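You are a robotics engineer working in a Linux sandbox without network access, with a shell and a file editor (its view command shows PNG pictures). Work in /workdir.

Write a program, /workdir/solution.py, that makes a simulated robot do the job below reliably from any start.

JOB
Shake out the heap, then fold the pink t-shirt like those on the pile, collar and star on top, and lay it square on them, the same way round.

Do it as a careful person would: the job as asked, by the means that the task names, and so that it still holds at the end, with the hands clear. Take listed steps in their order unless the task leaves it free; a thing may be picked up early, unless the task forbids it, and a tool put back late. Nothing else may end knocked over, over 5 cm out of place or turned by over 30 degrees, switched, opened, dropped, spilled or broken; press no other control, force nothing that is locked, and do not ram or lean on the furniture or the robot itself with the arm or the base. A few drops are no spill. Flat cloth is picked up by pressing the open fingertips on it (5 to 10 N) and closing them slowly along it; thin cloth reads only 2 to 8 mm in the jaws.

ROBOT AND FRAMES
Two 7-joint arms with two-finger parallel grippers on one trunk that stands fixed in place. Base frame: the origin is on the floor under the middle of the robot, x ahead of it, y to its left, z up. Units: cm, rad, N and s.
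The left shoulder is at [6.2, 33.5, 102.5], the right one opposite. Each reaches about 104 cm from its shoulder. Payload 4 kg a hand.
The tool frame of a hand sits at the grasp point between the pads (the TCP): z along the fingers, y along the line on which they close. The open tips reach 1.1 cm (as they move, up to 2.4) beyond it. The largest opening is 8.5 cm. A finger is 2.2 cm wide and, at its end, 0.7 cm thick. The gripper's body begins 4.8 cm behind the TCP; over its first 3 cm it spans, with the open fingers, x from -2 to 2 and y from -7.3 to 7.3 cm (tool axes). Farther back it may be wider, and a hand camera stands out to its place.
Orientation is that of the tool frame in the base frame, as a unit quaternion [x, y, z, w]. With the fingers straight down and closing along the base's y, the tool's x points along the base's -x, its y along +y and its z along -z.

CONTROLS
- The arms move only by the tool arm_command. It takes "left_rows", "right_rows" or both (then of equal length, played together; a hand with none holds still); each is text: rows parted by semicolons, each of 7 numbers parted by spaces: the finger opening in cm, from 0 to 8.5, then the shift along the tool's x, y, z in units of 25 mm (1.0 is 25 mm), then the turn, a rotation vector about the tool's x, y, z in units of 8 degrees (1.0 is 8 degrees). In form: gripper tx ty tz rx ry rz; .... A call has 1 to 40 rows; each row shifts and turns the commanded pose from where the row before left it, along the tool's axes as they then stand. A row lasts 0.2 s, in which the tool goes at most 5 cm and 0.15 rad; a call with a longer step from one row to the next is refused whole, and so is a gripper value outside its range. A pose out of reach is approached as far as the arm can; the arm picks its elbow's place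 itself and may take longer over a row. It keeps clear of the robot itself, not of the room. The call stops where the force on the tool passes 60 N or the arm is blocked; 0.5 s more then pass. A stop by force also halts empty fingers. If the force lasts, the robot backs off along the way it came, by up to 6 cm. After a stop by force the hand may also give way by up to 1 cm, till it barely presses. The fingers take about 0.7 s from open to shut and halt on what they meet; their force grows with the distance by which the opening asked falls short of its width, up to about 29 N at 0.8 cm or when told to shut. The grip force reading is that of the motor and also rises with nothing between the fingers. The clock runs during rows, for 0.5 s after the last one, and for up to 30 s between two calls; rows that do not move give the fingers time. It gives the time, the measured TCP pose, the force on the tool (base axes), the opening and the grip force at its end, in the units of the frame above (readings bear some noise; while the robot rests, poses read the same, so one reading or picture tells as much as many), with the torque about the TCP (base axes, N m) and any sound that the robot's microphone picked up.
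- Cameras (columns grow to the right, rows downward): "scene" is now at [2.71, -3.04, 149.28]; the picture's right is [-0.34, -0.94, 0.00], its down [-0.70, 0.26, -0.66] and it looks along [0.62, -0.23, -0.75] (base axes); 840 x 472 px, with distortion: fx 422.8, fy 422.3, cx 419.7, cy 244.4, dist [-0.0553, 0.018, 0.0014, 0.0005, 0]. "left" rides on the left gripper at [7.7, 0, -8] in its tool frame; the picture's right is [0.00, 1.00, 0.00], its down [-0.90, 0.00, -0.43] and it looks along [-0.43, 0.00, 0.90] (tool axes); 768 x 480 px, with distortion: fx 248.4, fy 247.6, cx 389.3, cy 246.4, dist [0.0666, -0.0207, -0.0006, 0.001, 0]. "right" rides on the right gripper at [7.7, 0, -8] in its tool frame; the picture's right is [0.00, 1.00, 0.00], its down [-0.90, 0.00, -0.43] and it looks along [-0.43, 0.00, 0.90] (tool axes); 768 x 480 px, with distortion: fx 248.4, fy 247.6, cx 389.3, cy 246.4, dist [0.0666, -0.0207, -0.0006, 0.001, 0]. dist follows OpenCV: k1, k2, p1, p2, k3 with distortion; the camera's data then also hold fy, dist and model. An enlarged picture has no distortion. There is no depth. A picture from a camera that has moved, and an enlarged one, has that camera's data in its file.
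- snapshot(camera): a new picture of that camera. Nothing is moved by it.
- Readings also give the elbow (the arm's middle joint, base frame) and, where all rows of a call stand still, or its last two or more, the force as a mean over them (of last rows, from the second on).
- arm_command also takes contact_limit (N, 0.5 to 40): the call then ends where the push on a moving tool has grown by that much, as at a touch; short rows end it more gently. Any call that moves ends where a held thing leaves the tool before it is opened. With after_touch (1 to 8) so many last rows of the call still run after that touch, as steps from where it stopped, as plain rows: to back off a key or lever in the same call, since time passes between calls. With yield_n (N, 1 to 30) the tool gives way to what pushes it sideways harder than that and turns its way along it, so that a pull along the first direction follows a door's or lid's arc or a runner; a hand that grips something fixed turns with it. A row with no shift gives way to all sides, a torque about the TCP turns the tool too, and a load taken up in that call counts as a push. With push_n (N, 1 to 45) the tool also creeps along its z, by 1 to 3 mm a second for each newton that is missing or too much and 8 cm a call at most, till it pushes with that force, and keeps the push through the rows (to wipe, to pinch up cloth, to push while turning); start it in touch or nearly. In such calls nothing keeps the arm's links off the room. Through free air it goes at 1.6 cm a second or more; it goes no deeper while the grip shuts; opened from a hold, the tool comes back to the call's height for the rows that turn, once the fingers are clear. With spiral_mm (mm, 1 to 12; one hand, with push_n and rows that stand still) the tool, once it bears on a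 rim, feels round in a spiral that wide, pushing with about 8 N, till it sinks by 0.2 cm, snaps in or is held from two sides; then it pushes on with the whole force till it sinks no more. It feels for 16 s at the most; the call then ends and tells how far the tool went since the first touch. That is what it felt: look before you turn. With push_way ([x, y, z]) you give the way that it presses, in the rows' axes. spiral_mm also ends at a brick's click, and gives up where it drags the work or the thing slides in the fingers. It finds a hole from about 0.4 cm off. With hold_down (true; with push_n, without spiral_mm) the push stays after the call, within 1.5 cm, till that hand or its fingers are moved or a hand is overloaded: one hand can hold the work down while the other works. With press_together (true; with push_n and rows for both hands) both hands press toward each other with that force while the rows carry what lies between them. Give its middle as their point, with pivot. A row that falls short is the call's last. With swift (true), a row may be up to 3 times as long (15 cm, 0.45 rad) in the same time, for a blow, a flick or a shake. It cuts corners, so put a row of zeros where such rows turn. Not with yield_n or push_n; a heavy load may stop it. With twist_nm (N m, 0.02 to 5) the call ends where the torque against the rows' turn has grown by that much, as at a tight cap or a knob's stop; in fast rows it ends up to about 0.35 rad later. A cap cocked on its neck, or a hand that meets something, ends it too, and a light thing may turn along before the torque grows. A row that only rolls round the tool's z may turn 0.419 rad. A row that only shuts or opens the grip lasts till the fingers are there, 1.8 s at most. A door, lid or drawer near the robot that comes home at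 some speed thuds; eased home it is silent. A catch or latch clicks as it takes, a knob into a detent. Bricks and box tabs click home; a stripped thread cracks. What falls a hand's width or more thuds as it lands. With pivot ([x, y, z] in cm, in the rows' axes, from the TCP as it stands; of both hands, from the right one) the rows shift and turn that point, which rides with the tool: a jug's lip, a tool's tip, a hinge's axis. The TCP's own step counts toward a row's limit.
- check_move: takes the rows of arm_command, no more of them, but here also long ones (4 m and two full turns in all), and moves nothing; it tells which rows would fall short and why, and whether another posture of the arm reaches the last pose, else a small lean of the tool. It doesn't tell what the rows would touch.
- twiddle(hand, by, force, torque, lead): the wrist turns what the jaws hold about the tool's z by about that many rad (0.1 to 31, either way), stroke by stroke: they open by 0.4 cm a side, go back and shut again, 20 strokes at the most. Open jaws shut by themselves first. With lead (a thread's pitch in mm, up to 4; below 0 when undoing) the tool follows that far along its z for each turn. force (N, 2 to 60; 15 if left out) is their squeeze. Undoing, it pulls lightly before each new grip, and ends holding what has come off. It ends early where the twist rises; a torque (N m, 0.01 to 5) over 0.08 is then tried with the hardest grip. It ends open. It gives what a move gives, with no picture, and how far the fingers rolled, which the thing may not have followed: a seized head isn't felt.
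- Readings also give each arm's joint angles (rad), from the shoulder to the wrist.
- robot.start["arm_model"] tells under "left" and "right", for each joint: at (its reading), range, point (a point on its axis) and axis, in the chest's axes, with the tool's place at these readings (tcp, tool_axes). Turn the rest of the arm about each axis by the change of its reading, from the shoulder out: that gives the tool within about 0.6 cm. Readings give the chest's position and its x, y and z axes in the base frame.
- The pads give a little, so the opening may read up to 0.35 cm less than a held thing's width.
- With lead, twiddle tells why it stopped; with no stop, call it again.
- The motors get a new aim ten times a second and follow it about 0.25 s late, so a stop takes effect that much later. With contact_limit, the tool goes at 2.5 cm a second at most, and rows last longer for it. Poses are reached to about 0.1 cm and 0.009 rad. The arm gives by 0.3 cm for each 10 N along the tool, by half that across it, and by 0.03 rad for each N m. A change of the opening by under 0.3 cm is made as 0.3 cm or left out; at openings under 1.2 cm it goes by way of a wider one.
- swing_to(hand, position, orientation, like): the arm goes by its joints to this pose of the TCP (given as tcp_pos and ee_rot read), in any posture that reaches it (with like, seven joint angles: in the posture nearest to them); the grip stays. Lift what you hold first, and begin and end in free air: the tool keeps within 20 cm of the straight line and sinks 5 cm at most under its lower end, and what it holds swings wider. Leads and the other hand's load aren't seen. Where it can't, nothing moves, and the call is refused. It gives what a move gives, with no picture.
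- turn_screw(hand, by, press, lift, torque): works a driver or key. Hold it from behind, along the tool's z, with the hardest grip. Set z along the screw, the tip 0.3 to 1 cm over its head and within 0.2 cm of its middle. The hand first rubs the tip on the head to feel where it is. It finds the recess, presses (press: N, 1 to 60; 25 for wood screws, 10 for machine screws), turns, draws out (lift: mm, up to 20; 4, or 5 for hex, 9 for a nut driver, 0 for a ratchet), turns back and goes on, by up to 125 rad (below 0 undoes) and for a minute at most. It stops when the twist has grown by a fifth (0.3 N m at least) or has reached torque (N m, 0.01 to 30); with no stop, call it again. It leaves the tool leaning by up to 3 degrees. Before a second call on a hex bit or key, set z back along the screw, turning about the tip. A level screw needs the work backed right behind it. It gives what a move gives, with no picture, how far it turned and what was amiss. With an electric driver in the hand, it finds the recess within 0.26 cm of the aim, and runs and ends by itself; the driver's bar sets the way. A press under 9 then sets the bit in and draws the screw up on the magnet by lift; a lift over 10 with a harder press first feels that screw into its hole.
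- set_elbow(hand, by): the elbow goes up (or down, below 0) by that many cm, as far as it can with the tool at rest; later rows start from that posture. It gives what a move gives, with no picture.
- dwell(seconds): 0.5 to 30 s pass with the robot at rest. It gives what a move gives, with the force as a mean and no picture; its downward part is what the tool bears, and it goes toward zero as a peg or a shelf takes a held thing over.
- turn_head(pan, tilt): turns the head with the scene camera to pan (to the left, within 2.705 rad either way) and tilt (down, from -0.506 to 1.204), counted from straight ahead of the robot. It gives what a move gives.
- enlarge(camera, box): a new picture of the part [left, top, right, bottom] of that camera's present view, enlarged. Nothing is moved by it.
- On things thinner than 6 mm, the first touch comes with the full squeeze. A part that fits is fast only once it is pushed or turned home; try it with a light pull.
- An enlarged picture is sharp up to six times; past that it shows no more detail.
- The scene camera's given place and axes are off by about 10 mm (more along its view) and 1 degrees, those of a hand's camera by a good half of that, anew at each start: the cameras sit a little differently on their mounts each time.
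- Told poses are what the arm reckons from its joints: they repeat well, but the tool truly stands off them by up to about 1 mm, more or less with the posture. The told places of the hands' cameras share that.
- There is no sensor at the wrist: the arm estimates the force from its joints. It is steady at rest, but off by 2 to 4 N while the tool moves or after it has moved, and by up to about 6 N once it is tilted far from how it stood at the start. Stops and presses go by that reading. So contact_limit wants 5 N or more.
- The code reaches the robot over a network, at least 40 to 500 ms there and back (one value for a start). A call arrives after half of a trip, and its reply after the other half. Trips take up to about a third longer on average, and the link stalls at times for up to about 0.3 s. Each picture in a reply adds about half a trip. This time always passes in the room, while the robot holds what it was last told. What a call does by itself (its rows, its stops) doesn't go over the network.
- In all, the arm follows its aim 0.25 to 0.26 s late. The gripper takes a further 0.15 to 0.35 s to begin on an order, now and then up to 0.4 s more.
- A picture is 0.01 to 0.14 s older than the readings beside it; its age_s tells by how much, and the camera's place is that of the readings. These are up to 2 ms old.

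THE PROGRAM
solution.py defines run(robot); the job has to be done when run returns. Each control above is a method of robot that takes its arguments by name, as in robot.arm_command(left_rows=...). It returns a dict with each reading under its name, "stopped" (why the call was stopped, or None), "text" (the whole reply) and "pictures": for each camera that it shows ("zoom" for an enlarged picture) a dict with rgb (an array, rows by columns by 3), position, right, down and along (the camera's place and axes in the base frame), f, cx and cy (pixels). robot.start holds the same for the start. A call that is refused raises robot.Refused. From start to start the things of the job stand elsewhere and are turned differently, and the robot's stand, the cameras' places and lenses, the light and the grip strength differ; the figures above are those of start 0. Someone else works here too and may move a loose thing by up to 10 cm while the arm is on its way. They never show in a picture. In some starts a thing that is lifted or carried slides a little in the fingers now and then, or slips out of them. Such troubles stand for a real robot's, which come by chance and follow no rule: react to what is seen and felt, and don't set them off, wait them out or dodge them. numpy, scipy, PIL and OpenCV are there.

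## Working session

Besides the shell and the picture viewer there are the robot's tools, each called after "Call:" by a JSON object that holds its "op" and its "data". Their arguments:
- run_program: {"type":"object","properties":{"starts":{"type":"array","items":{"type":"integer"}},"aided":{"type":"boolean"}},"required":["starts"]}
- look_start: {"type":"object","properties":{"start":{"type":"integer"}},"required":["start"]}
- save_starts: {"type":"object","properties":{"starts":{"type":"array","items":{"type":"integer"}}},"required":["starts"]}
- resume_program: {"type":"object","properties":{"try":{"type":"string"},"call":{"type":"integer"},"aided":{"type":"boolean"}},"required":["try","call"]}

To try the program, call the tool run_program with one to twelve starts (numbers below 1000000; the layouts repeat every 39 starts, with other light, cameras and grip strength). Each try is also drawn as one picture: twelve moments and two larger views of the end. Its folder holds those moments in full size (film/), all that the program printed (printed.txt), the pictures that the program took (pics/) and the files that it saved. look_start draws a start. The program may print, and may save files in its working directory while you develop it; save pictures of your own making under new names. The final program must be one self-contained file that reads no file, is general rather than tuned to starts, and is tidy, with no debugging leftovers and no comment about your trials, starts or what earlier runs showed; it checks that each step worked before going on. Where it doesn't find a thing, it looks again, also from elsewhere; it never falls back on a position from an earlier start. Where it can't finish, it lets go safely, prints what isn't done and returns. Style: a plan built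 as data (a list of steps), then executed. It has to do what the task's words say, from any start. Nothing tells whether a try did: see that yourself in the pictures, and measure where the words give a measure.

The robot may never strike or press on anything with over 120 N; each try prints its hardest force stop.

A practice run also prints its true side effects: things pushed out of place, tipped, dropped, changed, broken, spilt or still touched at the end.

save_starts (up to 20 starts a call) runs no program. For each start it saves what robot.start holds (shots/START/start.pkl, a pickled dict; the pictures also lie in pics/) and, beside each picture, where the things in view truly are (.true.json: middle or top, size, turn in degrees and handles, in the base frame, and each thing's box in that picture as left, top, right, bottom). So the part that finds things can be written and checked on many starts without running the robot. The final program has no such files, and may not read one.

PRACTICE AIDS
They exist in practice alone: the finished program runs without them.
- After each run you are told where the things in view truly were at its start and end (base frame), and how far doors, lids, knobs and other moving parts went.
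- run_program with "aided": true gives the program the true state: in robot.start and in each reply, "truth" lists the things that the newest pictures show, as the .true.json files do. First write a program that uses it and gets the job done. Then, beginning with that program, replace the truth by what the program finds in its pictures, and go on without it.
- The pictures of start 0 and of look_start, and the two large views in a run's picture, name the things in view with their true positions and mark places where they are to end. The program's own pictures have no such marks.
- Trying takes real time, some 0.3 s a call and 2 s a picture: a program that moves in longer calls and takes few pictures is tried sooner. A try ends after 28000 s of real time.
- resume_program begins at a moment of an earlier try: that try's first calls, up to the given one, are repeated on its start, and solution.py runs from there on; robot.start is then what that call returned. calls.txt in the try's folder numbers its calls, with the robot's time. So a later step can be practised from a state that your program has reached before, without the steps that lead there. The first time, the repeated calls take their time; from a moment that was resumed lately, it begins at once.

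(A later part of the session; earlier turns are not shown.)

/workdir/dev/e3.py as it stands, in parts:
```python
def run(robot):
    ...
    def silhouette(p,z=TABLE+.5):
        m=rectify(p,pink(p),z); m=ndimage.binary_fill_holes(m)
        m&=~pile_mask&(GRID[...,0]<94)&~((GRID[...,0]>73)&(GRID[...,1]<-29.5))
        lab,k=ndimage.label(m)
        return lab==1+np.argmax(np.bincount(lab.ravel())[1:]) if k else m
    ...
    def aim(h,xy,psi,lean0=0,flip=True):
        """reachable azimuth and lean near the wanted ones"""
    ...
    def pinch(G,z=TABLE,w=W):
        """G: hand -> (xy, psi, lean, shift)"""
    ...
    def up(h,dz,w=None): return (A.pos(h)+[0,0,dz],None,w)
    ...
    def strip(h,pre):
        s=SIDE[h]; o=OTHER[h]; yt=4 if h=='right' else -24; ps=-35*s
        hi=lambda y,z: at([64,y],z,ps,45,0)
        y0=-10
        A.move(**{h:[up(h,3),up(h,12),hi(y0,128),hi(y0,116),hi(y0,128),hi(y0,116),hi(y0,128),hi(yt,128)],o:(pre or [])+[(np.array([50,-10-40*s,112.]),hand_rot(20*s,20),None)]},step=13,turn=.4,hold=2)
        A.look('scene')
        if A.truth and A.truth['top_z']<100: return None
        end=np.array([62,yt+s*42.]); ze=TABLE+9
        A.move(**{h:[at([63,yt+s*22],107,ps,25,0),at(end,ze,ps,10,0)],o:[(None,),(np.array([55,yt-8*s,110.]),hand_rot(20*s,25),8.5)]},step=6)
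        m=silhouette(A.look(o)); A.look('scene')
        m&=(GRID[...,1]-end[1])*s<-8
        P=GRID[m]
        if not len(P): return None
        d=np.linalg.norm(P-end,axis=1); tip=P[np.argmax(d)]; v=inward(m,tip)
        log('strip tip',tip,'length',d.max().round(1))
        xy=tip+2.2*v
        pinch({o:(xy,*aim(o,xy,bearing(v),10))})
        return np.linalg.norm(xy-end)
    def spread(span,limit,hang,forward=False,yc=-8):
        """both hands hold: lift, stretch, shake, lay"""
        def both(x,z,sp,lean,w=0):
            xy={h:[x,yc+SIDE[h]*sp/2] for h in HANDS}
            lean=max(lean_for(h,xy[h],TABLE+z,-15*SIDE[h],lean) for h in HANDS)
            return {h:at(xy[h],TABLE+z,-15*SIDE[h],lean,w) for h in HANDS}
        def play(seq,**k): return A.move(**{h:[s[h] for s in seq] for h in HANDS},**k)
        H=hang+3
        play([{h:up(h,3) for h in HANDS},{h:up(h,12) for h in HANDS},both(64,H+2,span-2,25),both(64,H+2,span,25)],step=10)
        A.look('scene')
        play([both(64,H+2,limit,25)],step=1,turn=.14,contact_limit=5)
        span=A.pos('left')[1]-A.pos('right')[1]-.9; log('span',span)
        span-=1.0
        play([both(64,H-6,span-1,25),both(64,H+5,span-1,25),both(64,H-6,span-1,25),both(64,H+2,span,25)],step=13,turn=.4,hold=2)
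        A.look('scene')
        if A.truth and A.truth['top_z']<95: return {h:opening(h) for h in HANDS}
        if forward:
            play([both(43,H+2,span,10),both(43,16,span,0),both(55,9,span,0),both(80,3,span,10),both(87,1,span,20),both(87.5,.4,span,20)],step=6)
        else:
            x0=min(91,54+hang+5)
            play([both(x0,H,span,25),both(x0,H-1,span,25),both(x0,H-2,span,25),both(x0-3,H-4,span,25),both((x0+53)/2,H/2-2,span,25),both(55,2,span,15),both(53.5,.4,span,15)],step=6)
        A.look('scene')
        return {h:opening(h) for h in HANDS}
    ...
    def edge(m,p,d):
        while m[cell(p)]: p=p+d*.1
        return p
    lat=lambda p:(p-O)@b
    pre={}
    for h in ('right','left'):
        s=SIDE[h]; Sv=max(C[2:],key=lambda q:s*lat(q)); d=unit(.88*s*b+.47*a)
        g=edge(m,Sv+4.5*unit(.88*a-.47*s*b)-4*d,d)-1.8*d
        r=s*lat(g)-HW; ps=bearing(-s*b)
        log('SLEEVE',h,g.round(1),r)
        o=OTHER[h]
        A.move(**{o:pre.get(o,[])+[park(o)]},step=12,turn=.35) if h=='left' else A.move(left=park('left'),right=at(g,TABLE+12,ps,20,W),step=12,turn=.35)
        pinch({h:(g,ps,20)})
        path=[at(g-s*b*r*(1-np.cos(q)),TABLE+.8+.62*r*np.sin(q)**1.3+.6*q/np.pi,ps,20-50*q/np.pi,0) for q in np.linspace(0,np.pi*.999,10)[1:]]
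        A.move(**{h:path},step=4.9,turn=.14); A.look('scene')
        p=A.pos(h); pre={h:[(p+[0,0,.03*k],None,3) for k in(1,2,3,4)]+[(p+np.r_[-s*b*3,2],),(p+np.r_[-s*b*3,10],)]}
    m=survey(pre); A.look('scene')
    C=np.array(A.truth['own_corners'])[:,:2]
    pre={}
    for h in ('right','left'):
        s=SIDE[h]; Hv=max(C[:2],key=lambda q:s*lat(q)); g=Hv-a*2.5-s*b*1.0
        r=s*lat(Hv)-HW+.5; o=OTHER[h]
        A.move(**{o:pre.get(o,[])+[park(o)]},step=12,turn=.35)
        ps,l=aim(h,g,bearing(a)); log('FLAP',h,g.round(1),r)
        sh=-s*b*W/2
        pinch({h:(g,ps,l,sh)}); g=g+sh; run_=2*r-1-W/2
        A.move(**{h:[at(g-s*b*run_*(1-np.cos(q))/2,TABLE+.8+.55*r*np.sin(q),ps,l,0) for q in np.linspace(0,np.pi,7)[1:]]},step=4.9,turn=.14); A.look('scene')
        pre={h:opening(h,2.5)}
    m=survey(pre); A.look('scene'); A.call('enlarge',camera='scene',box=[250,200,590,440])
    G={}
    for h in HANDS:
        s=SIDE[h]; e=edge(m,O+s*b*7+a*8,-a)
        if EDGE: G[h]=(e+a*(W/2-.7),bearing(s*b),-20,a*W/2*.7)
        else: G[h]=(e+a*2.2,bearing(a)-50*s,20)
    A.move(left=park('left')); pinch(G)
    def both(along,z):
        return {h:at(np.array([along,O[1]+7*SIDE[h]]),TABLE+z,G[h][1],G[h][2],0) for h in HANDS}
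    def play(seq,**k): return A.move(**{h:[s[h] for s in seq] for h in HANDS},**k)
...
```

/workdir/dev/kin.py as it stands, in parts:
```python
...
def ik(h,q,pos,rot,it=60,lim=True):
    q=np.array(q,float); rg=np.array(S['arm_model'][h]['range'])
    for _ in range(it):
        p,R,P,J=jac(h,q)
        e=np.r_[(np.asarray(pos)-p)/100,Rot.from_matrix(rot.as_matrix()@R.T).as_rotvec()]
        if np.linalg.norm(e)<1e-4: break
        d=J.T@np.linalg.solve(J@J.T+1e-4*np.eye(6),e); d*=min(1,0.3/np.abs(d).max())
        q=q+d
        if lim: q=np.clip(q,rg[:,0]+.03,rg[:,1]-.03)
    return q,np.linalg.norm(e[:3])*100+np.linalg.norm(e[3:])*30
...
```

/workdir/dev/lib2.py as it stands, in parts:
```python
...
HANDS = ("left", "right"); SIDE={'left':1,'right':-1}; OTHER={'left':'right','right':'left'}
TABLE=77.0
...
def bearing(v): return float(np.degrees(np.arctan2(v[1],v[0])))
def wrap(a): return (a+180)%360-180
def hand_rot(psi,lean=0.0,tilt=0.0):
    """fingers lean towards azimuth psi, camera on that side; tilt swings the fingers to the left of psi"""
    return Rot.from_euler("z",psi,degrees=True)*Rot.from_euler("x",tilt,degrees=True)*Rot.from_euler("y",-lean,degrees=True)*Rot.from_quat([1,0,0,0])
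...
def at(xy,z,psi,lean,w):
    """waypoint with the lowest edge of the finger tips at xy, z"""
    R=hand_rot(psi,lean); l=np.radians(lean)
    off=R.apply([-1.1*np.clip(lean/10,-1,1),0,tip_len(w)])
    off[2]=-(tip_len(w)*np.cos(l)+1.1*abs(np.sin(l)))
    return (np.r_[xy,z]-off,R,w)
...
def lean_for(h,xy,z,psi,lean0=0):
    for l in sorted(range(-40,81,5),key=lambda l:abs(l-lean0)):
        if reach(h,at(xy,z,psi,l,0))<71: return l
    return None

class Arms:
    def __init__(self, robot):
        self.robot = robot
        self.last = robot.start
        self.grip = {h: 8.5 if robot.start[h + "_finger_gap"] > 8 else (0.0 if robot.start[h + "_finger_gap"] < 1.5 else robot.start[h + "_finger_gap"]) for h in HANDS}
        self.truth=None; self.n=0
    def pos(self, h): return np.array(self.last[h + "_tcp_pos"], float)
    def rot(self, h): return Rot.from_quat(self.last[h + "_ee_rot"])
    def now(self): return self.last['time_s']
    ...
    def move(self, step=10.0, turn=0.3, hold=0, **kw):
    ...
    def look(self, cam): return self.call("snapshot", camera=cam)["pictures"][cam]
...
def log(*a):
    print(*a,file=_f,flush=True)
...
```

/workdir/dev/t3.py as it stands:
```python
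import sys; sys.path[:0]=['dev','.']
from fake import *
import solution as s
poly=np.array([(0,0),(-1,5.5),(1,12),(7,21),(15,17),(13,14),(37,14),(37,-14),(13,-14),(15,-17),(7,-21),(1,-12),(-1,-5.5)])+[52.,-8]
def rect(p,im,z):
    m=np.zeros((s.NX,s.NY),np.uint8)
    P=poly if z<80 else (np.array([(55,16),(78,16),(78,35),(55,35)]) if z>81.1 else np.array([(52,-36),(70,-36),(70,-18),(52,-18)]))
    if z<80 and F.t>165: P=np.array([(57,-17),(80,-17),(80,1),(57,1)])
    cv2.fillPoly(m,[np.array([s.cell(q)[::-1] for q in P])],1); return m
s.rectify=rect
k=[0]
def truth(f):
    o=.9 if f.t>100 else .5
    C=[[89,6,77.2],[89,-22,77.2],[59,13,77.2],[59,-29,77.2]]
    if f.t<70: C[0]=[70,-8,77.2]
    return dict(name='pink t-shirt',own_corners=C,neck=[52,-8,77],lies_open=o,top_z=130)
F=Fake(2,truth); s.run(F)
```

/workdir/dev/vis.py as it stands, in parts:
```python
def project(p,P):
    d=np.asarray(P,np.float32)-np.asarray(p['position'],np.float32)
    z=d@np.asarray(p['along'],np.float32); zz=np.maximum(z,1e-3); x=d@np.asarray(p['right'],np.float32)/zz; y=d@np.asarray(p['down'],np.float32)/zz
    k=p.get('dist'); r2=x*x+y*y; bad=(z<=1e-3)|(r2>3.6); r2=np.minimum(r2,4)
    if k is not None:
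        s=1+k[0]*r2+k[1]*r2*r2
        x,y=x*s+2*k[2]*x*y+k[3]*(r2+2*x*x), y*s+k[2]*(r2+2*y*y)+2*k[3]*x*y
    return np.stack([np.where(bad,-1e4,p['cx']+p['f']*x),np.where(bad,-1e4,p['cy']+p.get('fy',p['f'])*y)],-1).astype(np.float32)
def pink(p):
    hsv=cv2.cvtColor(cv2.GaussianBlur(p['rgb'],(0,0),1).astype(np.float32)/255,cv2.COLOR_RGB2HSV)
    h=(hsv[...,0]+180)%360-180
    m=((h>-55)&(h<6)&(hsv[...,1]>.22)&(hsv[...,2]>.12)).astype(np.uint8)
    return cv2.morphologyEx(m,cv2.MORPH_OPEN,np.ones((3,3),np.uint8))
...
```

```bash
cd /workdir; python3 - <<'E'
s=open('dev/kin.py').read()
s=s.replace("1e-4*np.eye(6)","(1e-4+.05*e@e)*np.eye(6)") if False else s.replace("J@J.T+1e-4*np.eye(6)","J@J.T+(1e-4+.3*(e@e))*np.eye(6)")
open('dev/kin.py','w').write(s)
s=open('dev/lib2.py').read()
s=s.replace("class Arms:","""def go(h,xy,z,psi,lean,w):
    rad=bearing(np.asarray(xy)-[6,33.5*SIDE[h]])
    for f in (0,.1,.2,.3,.4,.6,.8,1):
        ps=psi+f*wrap(rad-psi); l=lean_for(h,xy,z,ps,lean)
        if l is not None and abs(l)<=max(abs(lean),35+(z-TABLE)): break
    return at(xy,z,ps,l if l is not None else 80,w)
def hang_length(p,x,y0,y1,ztop):
    Y,Z=np.meshgrid(np.arange(y0,y1,.4),np.arange(ztop,TABLE-6,-.4))
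    uv=project(p,np.dstack([np.full_like(Y,x),Y,Z])); m=cv2.remap(pink(p),uv[...,0],uv[...,1],cv2.INTER_NEAREST)
    m=cv2.morphologyEx(m,cv2.MORPH_OPEN,np.ones((4,4),np.uint8))
    lab,k=ndimage.label(m)
    if not k: return 0
    m=lab==1+np.argmax(np.bincount(lab.ravel())[1:])
    return ztop-Z[m].min()

class Arms:""")
open('dev/lib2.py','w').write(s)
s=open('dev/e3.py').read()
a=s.index("        s=SIDE[h]; o=OTHER[h]; yt="); b=s.index("        m=silhouette(A.look(o))")
s=s[:a]+"""        s=SIDE[h]; o=OTHER[h]; yt=3 if h=='right' else -18; ps=-25*s
        hi=lambda y,z: go(h,[64,y],z,ps,35,0)
        y0=-8
        A.move(**{h:[up(h,3),up(h,12),hi(y0,126),hi(y0,114),hi(y0,127),hi(y0,114),hi(y0,127)],o:(pre or [])+[(np.array([50,-8-40*s,112.]),hand_rot(20*s,20),None)]},step=13,turn=.4,hold=2)
        hang=hang_length(A.look('scene'),64,-24,8,127); log('hang',hang)
        if A.truth and A.truth['top_z']<100: return None
        hang=np.clip(hang,22,48); ze=TABLE+12; run_=hang-10
        end=np.array([63,yt+s*run_])
        A.move(**{h:[hi(yt,TABLE+hang+1),hi(yt+s*1,TABLE+hang-1),go(h,[64,yt+s*run_/2],(TABLE+hang+ze)/2-1,ps,15,0),go(h,end,ze,ps,5,0)],o:[(None,),(None,),(None,),(np.array([55,yt-10*s,110.]),hand_rot(20*s,25),8.5)]},step=6)
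"""+s[b:]
s=s.replace("return np.linalg.norm(xy-end)","return np.linalg.norm(np.r_[xy-end,12])")
s=s.replace("both(55,2,span,15),both(53.5,.4,span,15)","both(55,2,span,5),both(53.5,.4,span,5)")
s=s.replace("        A.look('scene')\n        if A.truth and A.truth['top_z']<95","        hg=hang_length(A.look('scene'),64,yc-span/2,yc+span/2,TABLE+H+2); log('hang',hg); H=np.clip(hg,15,40)+2; hang=H-3\n        if A.truth and A.truth['top_z']<95")
s=s.replace("x0=min(91,54+hang+5)","x0=min(91,54+hang+8)")
# sleeve fold variants
a=s.index("        r=s*lat(g)-HW; ps="); b=s.index("        A.move(**{h:path}")
s=s[:a]+"""        r=s*lat(g)-HW; ps=bearing(-s*b); l0,l1=20,-20; sh=np.zeros(2)
        if EDGE: ps=bearing(d)-90*s; l0=l1=0; g=g+d*(1.8+.7-W/2); sh=-d*W/2*.8; r=s*lat(g+sh)-HW
        log('SLEEVE',h,g.round(1),r)
        o=OTHER[h]
        A.move(**{o:pre.get(o,[])+[park(o)],h:[(None,)]*len(pre.get(o,[]))+[go(h,g,TABLE+16,ps,l0,W)]},step=12,turn=.35)
        pinch({h:(g,ps,l0,sh)}); g=g+sh
        pe=wrap(2*bearing(a)-ps) if EDGE else ps
        path=[go(h,g-s*b*r*(1-np.cos(q)),TABLE+.8+.62*r*np.sin(q)**1.3+.6*q/np.pi,ps+wrap(pe-ps)*q/np.pi,l0+(l1-l0)*q/np.pi,0) for q in np.linspace(0,np.pi*.999,10)[1:]]
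"""+s[b:]
s=s.replace("A.move(**{h:[at(g-s*b*run_","A.move(**{h:[go(h,g-s*b*run_").replace("ps,l=aim(h,g,bearing(a)); log('FLAP'","ps,l=aim(h,g,bearing(a)-12*s); log('FLAP'")
s=s.replace("return {h:at(np.array([along,O[1]+7*SIDE[h]]),TABLE+z,G[h][1],G[h][2],0) for h in HANDS}",
"""k=np.clip((along-50)/22,0,1)
        R={h:(hand_rot(G[h][1],G[h][2]) if not EDGE else hand_rot(G[h][1],G[h][2],-SIDE[h]*25*k)) for h in HANDS}
        return {h:(np.array([along,O[1]+7*SIDE[h],TABLE+z])-R[h].apply([0,0,2.4]),R[h],0) for h in HANDS}""")
open('dev/e3.py','w').write(s)
s=open('dev/t3.py').read()
s=s.replace("F.t>165","F.t>150 and 'length' in os.environ.get('X','length') and any('BUNDLE' not in x for x in ['']) and F.t>TB").replace("k=[0]","import os; s.hang_length=lambda *a:44; TB=float(sys.argv[2]); os.makedirs('/tmp/start'+sys.argv[1],exist_ok=True); os.chdir('/tmp/start'+sys.argv[1])")
open('dev/t3.py','w').write(s)
E
(cat dev/lib2.py; sed -n '1,/^def inside/p' dev/vis.py | head -n -1; cat dev/e3.py) > solution.py
for v in 0 1; do python3 dev/t3.py $v 166 2>&1| grep -v '^  T' | sed 's/F\[[^]]*\]//g; s/real=0//' | cut -c1-190 | grep -A1 '!!!\|^end\|Error\|BUNDLE'; done
```

```text
BUNDLE [ 51. -29.] [89. 13.] 6.0 -22.0
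#143 t=167.4   l:[52.0, 28.0, 112.0] g8.5 
   !!! IK 5.8 ('right', 4, array([ 79., -24.,  90.]), array([-0.19,  1.47,  0.11,  0.06, -0.96,  1.78,  0.04]))
#144 t=169.4   l:[79.5, 7.62, 80.72] g4.5  r:[79.5, -23.62, 80.72] g4.5 
   !!! IK 4.6 ('right', 0, array([ 80., -23.,  81.]), array([-0.17,  1.58,  0.16,  0.06, -0.99,  1.69,  0.12]))
#145 t=172.6   l:[79.5, 5.3, 79.34] g0.3  r:[79.5, -21.3, 79.34] g0.3 
   !!! IK 6.1 ('right', 3, array([ 79., -22.,  97.]), array([-0.16,  1.37,  0.36,  0.06, -1.22,  1.83, -0.07]))
#149 t=174.0   l:[79.5, 5.8, 97.11] g0.3  r:[79.5, -21.79, 97.11] g0.3 
   !!! IK 0.4 ('left', 8, array([55., 39., 98.]), array([-0.09,  0.91,  0.95,  1.28, -1.17,  2.01,  0.99]))
#153 t=177.6   l:[68.4, 39.29, 83.71] g0.3  r:[68.4, 11.71, 83.71] g0.3 
   !!! IK 2.9 ('left', 9, array([68., 46., 94.]), array([-0.45,  1.3 ,  0.69,  0.26, -1.42,  2.01,  0.39]))
#155 t=180.2   l:[68.4, 45.75, 94.19] g3.0  r:[68.4, 5.25, 94.19] g3.0 
--
end
   !!! IK 2.2 ('left', 5, array([ 62., -11.,  91.]), array([ 0.67,  1.28,  0.71,  0.06, -0.7 ,  1.83,  0.92]))
#110 t=131.2   l:[57.0, -4.0, 117.0] g8.5  r:[52.0, -40.0, 112.0] g3.0 
--
   !!! wrist {'right': (7, array([ 54., -15.,  79.]), array([ 0.25,  0.67,  0.02,  1.94, -0.73,  0.33,  1.3 ]))}
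   !!! arms gap 1.8
#130 t=155.0   l:[53.65, -1.18, 79.46] g3.0  r:[53.65, -14.82, 79.46] g3.0 
   !!! wrist {'right': (9, array([ 54., -15.,  80.]), array([ 0.26,  0.66,  0.03,  1.94, -0.72,  0.34,  1.3 ]))}
   !!! arms gap 1.8
#131 t=157.6   l:[53.64, -1.17, 79.67] g0.3  r:[53.64, -14.83, 79.67] g0.3 
   !!! wrist {'right': (6, array([ 41., -16.,  88.]), array([ 0.49,  0.28,  0.21,  2.26, -0.68,  0.4 ,  1.18])), 'left': (4, array([37., -0., 81.]), array([ 1.2 ,  0.58,  0.55,  2.17, -1.29,
#134 t=160.8   l:[56.44, -0.37, 95.08] g0.3  r:[56.44, -15.63, 95.08] g0.3 
--
BUNDLE [ 51. -29.] [89. 13.] 6.0 -22.0
#143 t=167.0   l:[52.0, 28.0, 112.0] g8.5 
   !!! IK 5.3 ('right', 4, array([ 79., -24.,  90.]), array([-0.18,  1.46,  0.34,  0.06, -1.18,  1.78,  0.04]))
#144 t=169.0   l:[79.5, 7.62, 80.72] g4.5  r:[79.5, -23.62, 80.72] g4.5 
   !!! IK 4.2 ('right', 0, array([ 79., -23.,  81.]), array([-0.17,  1.58,  0.39,  0.06, -1.22,  1.69,  0.12]))
#145 t=172.2   l:[79.5, 5.3, 79.34] g0.3  r:[79.5, -21.3, 79.34] g0.3 
   !!! IK 5.5 ('right', 3, array([ 80., -22.,  97.]), array([-0.16,  1.36,  0.61,  0.06, -1.48,  1.82, -0.07]))
#149 t=173.6   l:[79.5, 5.8, 97.11] g0.3  r:[79.5, -21.79, 97.11] g0.3 
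   !!! IK 0.4 ('left', 8, array([55., 39., 98.]), array([-0.09,  0.91,  0.95,  1.28, -1.17,  2.01,  0.99]))
#153 t=177.2   l:[68.4, 39.3, 83.71] g0.3  r:[68.4, 11.71, 83.71] g0.3 
   !!! IK 2.9 ('left', 9, array([68., 46., 94.]), array([-0.45,  1.3 ,  0.69,  0.26, -1.42,  2.01,  0.39]))
#155 t=179.8   l:[68.4, 45.75, 94.19] g3.0  r:[68.4, 5.25, 94.19] g3.0 
--
end
```

```bash
cd /workdir && ls dev runs view | head -80 && cat dev/lib2.py
```

```text
dev:
base.py
e1.py
e2.py
e3.py
fake.py
geo.py
kin.py
lib2.py
montage.py
t3.py
vis.py

runs:
003_start0
004_start0
004_start5
004_start9

view:
a.png
import numpy as np, cv2, time, os
from scipy.spatial.transform import Rotation as Rot
from scipy import ndimage
HANDS = ("left", "right"); SIDE={'left':1,'right':-1}; OTHER={'left':'right','right':'left'}
TABLE=77.0
def unit(v): return np.asarray(v,float)/max(np.linalg.norm(v),1e-9)
def way(deg): return np.array([np.cos(np.radians(deg)),np.sin(np.radians(deg))])
def bearing(v): return float(np.degrees(np.arctan2(v[1],v[0])))
def wrap(a): return (a+180)%360-180
def hand_rot(psi,lean=0.0,tilt=0.0):
    """fingers lean towards azimuth psi, camera on that side; tilt swings the fingers to the left of psi"""
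    return Rot.from_euler("z",psi,degrees=True)*Rot.from_euler("x",tilt,degrees=True)*Rot.from_euler("y",-lean,degrees=True)*Rot.from_quat([1,0,0,0])
def tip_len(w): return 2.4-5.7+np.sqrt(5.7**2-(w/2-.55)**2)
def at(xy,z,psi,lean,w):
    """waypoint with the lowest edge of the finger tips at xy, z"""
    R=hand_rot(psi,lean); l=np.radians(lean)
    off=R.apply([-1.1*np.clip(lean/10,-1,1),0,tip_len(w)])
    off[2]=-(tip_len(w)*np.cos(l)+1.1*abs(np.sin(l)))
    return (np.r_[xy,z]-off,R,w)
def reach(h,wp): return np.linalg.norm(wp[0]-wp[1].apply([0,0,30.95])-[6.2,33.5*SIDE[h],102.5])
def lean_for(h,xy,z,psi,lean0=0):
    for l in sorted(range(-40,81,5),key=lambda l:abs(l-lean0)):
        if reach(h,at(xy,z,psi,l,0))<71: return l
    return None

def go(h,xy,z,psi,lean,w):
    rad=bearing(np.asarray(xy)-[6,33.5*SIDE[h]])
    for f in (0,.1,.2,.3,.4,.6,.8,1):
        ps=psi+f*wrap(rad-psi); l=lean_for(h,xy,z,ps,lean)
        if l is not None and abs(l)<=max(abs(lean),35+(z-TABLE)): break
    return at(xy,z,ps,l if l is not None else 80,w)
def hang_length(p,x,y0,y1,ztop):
    Y,Z=np.meshgrid(np.arange(y0,y1,.4),np.arange(ztop,TABLE-6,-.4))
    uv=project(p,np.dstack([np.full_like(Y,x),Y,Z])); m=cv2.remap(pink(p),uv[...,0],uv[...,1],cv2.INTER_NEAREST)
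    m=cv2.morphologyEx(m,cv2.MORPH_OPEN,np.ones((4,4),np.uint8))
    lab,k=ndimage.label(m)
    if not k: return 0
    m=lab==1+np.argmax(np.bincount(lab.ravel())[1:])
    return ztop-Z[m].min()

class Arms:
    def __init__(self, robot):
        self.robot = robot
        self.last = robot.start
        self.grip = {h: 8.5 if robot.start[h + "_finger_gap"] > 8 else (0.0 if robot.start[h + "_finger_gap"] < 1.5 else robot.start[h + "_finger_gap"]) for h in HANDS}
        self.truth=None; self.n=0
    def pos(self, h): return np.array(self.last[h + "_tcp_pos"], float)
    def rot(self, h): return Rot.from_quat(self.last[h + "_ee_rot"])
    def now(self): return self.last['time_s']
    def call(self, name, **kw):
        t=time.time(); self.n+=1
        r = getattr(self.robot, name)(**kw)
        if "left_tcp_pos" in r: self.last = r
        for q in r.get('truth') or []:
            if q['name']=='pink t-shirt' and r.get('pictures'): self.truth=q; log('  T',self.n,kw.get('camera'),q['own_corners'],q['neck'],q['lies_open'],q['top_z'])
        if name not in('snapshot','enlarge'):
            log(f"#{self.n} t={r.get('time_s')} real={time.time()-t:.0f} {r.get('stopped') or ''}",*(f"{h[0]}:{r.get(h+'_tcp_pos')} g{r.get(h+'_finger_gap')} F{r.get(h+'_contact_force')}" for h in HANDS if h+"_rows" in kw))
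        return r
    def move(self, step=10.0, turn=0.3, hold=0, **kw):
        paths = {h: kw.pop(h) for h in HANDS if h in kw}
        paths = {h: ([p] if isinstance(p, tuple) else p) for h, p in paths.items()}
        cur = {h: (self.pos(h), self.rot(h), self.grip[h]) for h in paths}
        rows = {h: [] for h in paths}
        for i in range(max(map(len, paths.values()))):
            goal, n = {}, 1
            for h, path in paths.items():
                w = (tuple(path[i]) + (None,) * 3)[:3] if i < len(path) else (None,) * 3
                goal[h] = tuple(c if v is None else v for v, c in zip(w, cur[h]))
                n = max(n, int(np.ceil(np.linalg.norm(np.asarray(goal[h][0]) - cur[h][0]) / step - 1e-6)),
                        int(np.ceil((cur[h][1].inv() * goal[h][1]).magnitude() / turn - 1e-6)))
            for h in paths:
                (p, r, g), (p1, r1, g1) = cur[h], goal[h]
                dp, dr = (np.asarray(p1, float) - p) / n, (r.inv() * r1).as_rotvec() / n
                for k in range(n):
                    rk = r * Rot.from_rotvec(dr * k)
                    rows[h].append([g + (g1 - g) * (k + 1) / n, *(rk.inv().apply(dp) / 2.5), *(np.degrees(dr) / 8)])
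                cur[h] = (np.asarray(p1, float), r1, g1)
        for h in paths:
            rows[h] += [[cur[h][2], 0, 0, 0, 0, 0, 0]] * hold
            self.grip[h] = cur[h][2]
        if step>4.95 or turn>.148: kw['swift']=True
        total = len(next(iter(rows.values())))
        for a in range(0, total, 40):
            r = self.call("arm_command", **{h + "_rows": ";".join(" ".join(f"{v:.4f}" for v in row) for row in rows[h][a:a + 40]) for h in paths}, **kw)
            if r["stopped"]: break
        for h in paths:
            e=np.linalg.norm(self.pos(h)-cur[h][0])
            if e>.8 and 'contact_limit' not in kw: log('   SHORT',h,round(e,1),np.round(cur[h][0],1),r[h+'_joint angles'],r['text'][:300].split('time_s')[0])
        return r
    def look(self, cam): return self.call("snapshot", camera=cam)["pictures"][cam]
_f=open('log.txt','w') if 'runs' in os.getcwd() else None
def log(*a):
    print(*a,file=_f,flush=True)
S=.25; X1,Y1,NX,NY=100.,60.,240,480
GRID=np.stack(np.meshgrid(X1-S*np.arange(NX),Y1-S*np.arange(NY),indexing='ij'),-1)
def rectify(p,im,z):
    uv=project(p,np.dstack([GRID,np.full((NX,NY),z)])); return cv2.remap(im,uv[...,0],uv[...,1],cv2.INTER_LINEAR)
def cell(xy): return (int(np.clip(round((X1-xy[0])/S),0,NX-1)),int(np.clip(round((Y1-xy[1])/S),0,NY-1)))
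```

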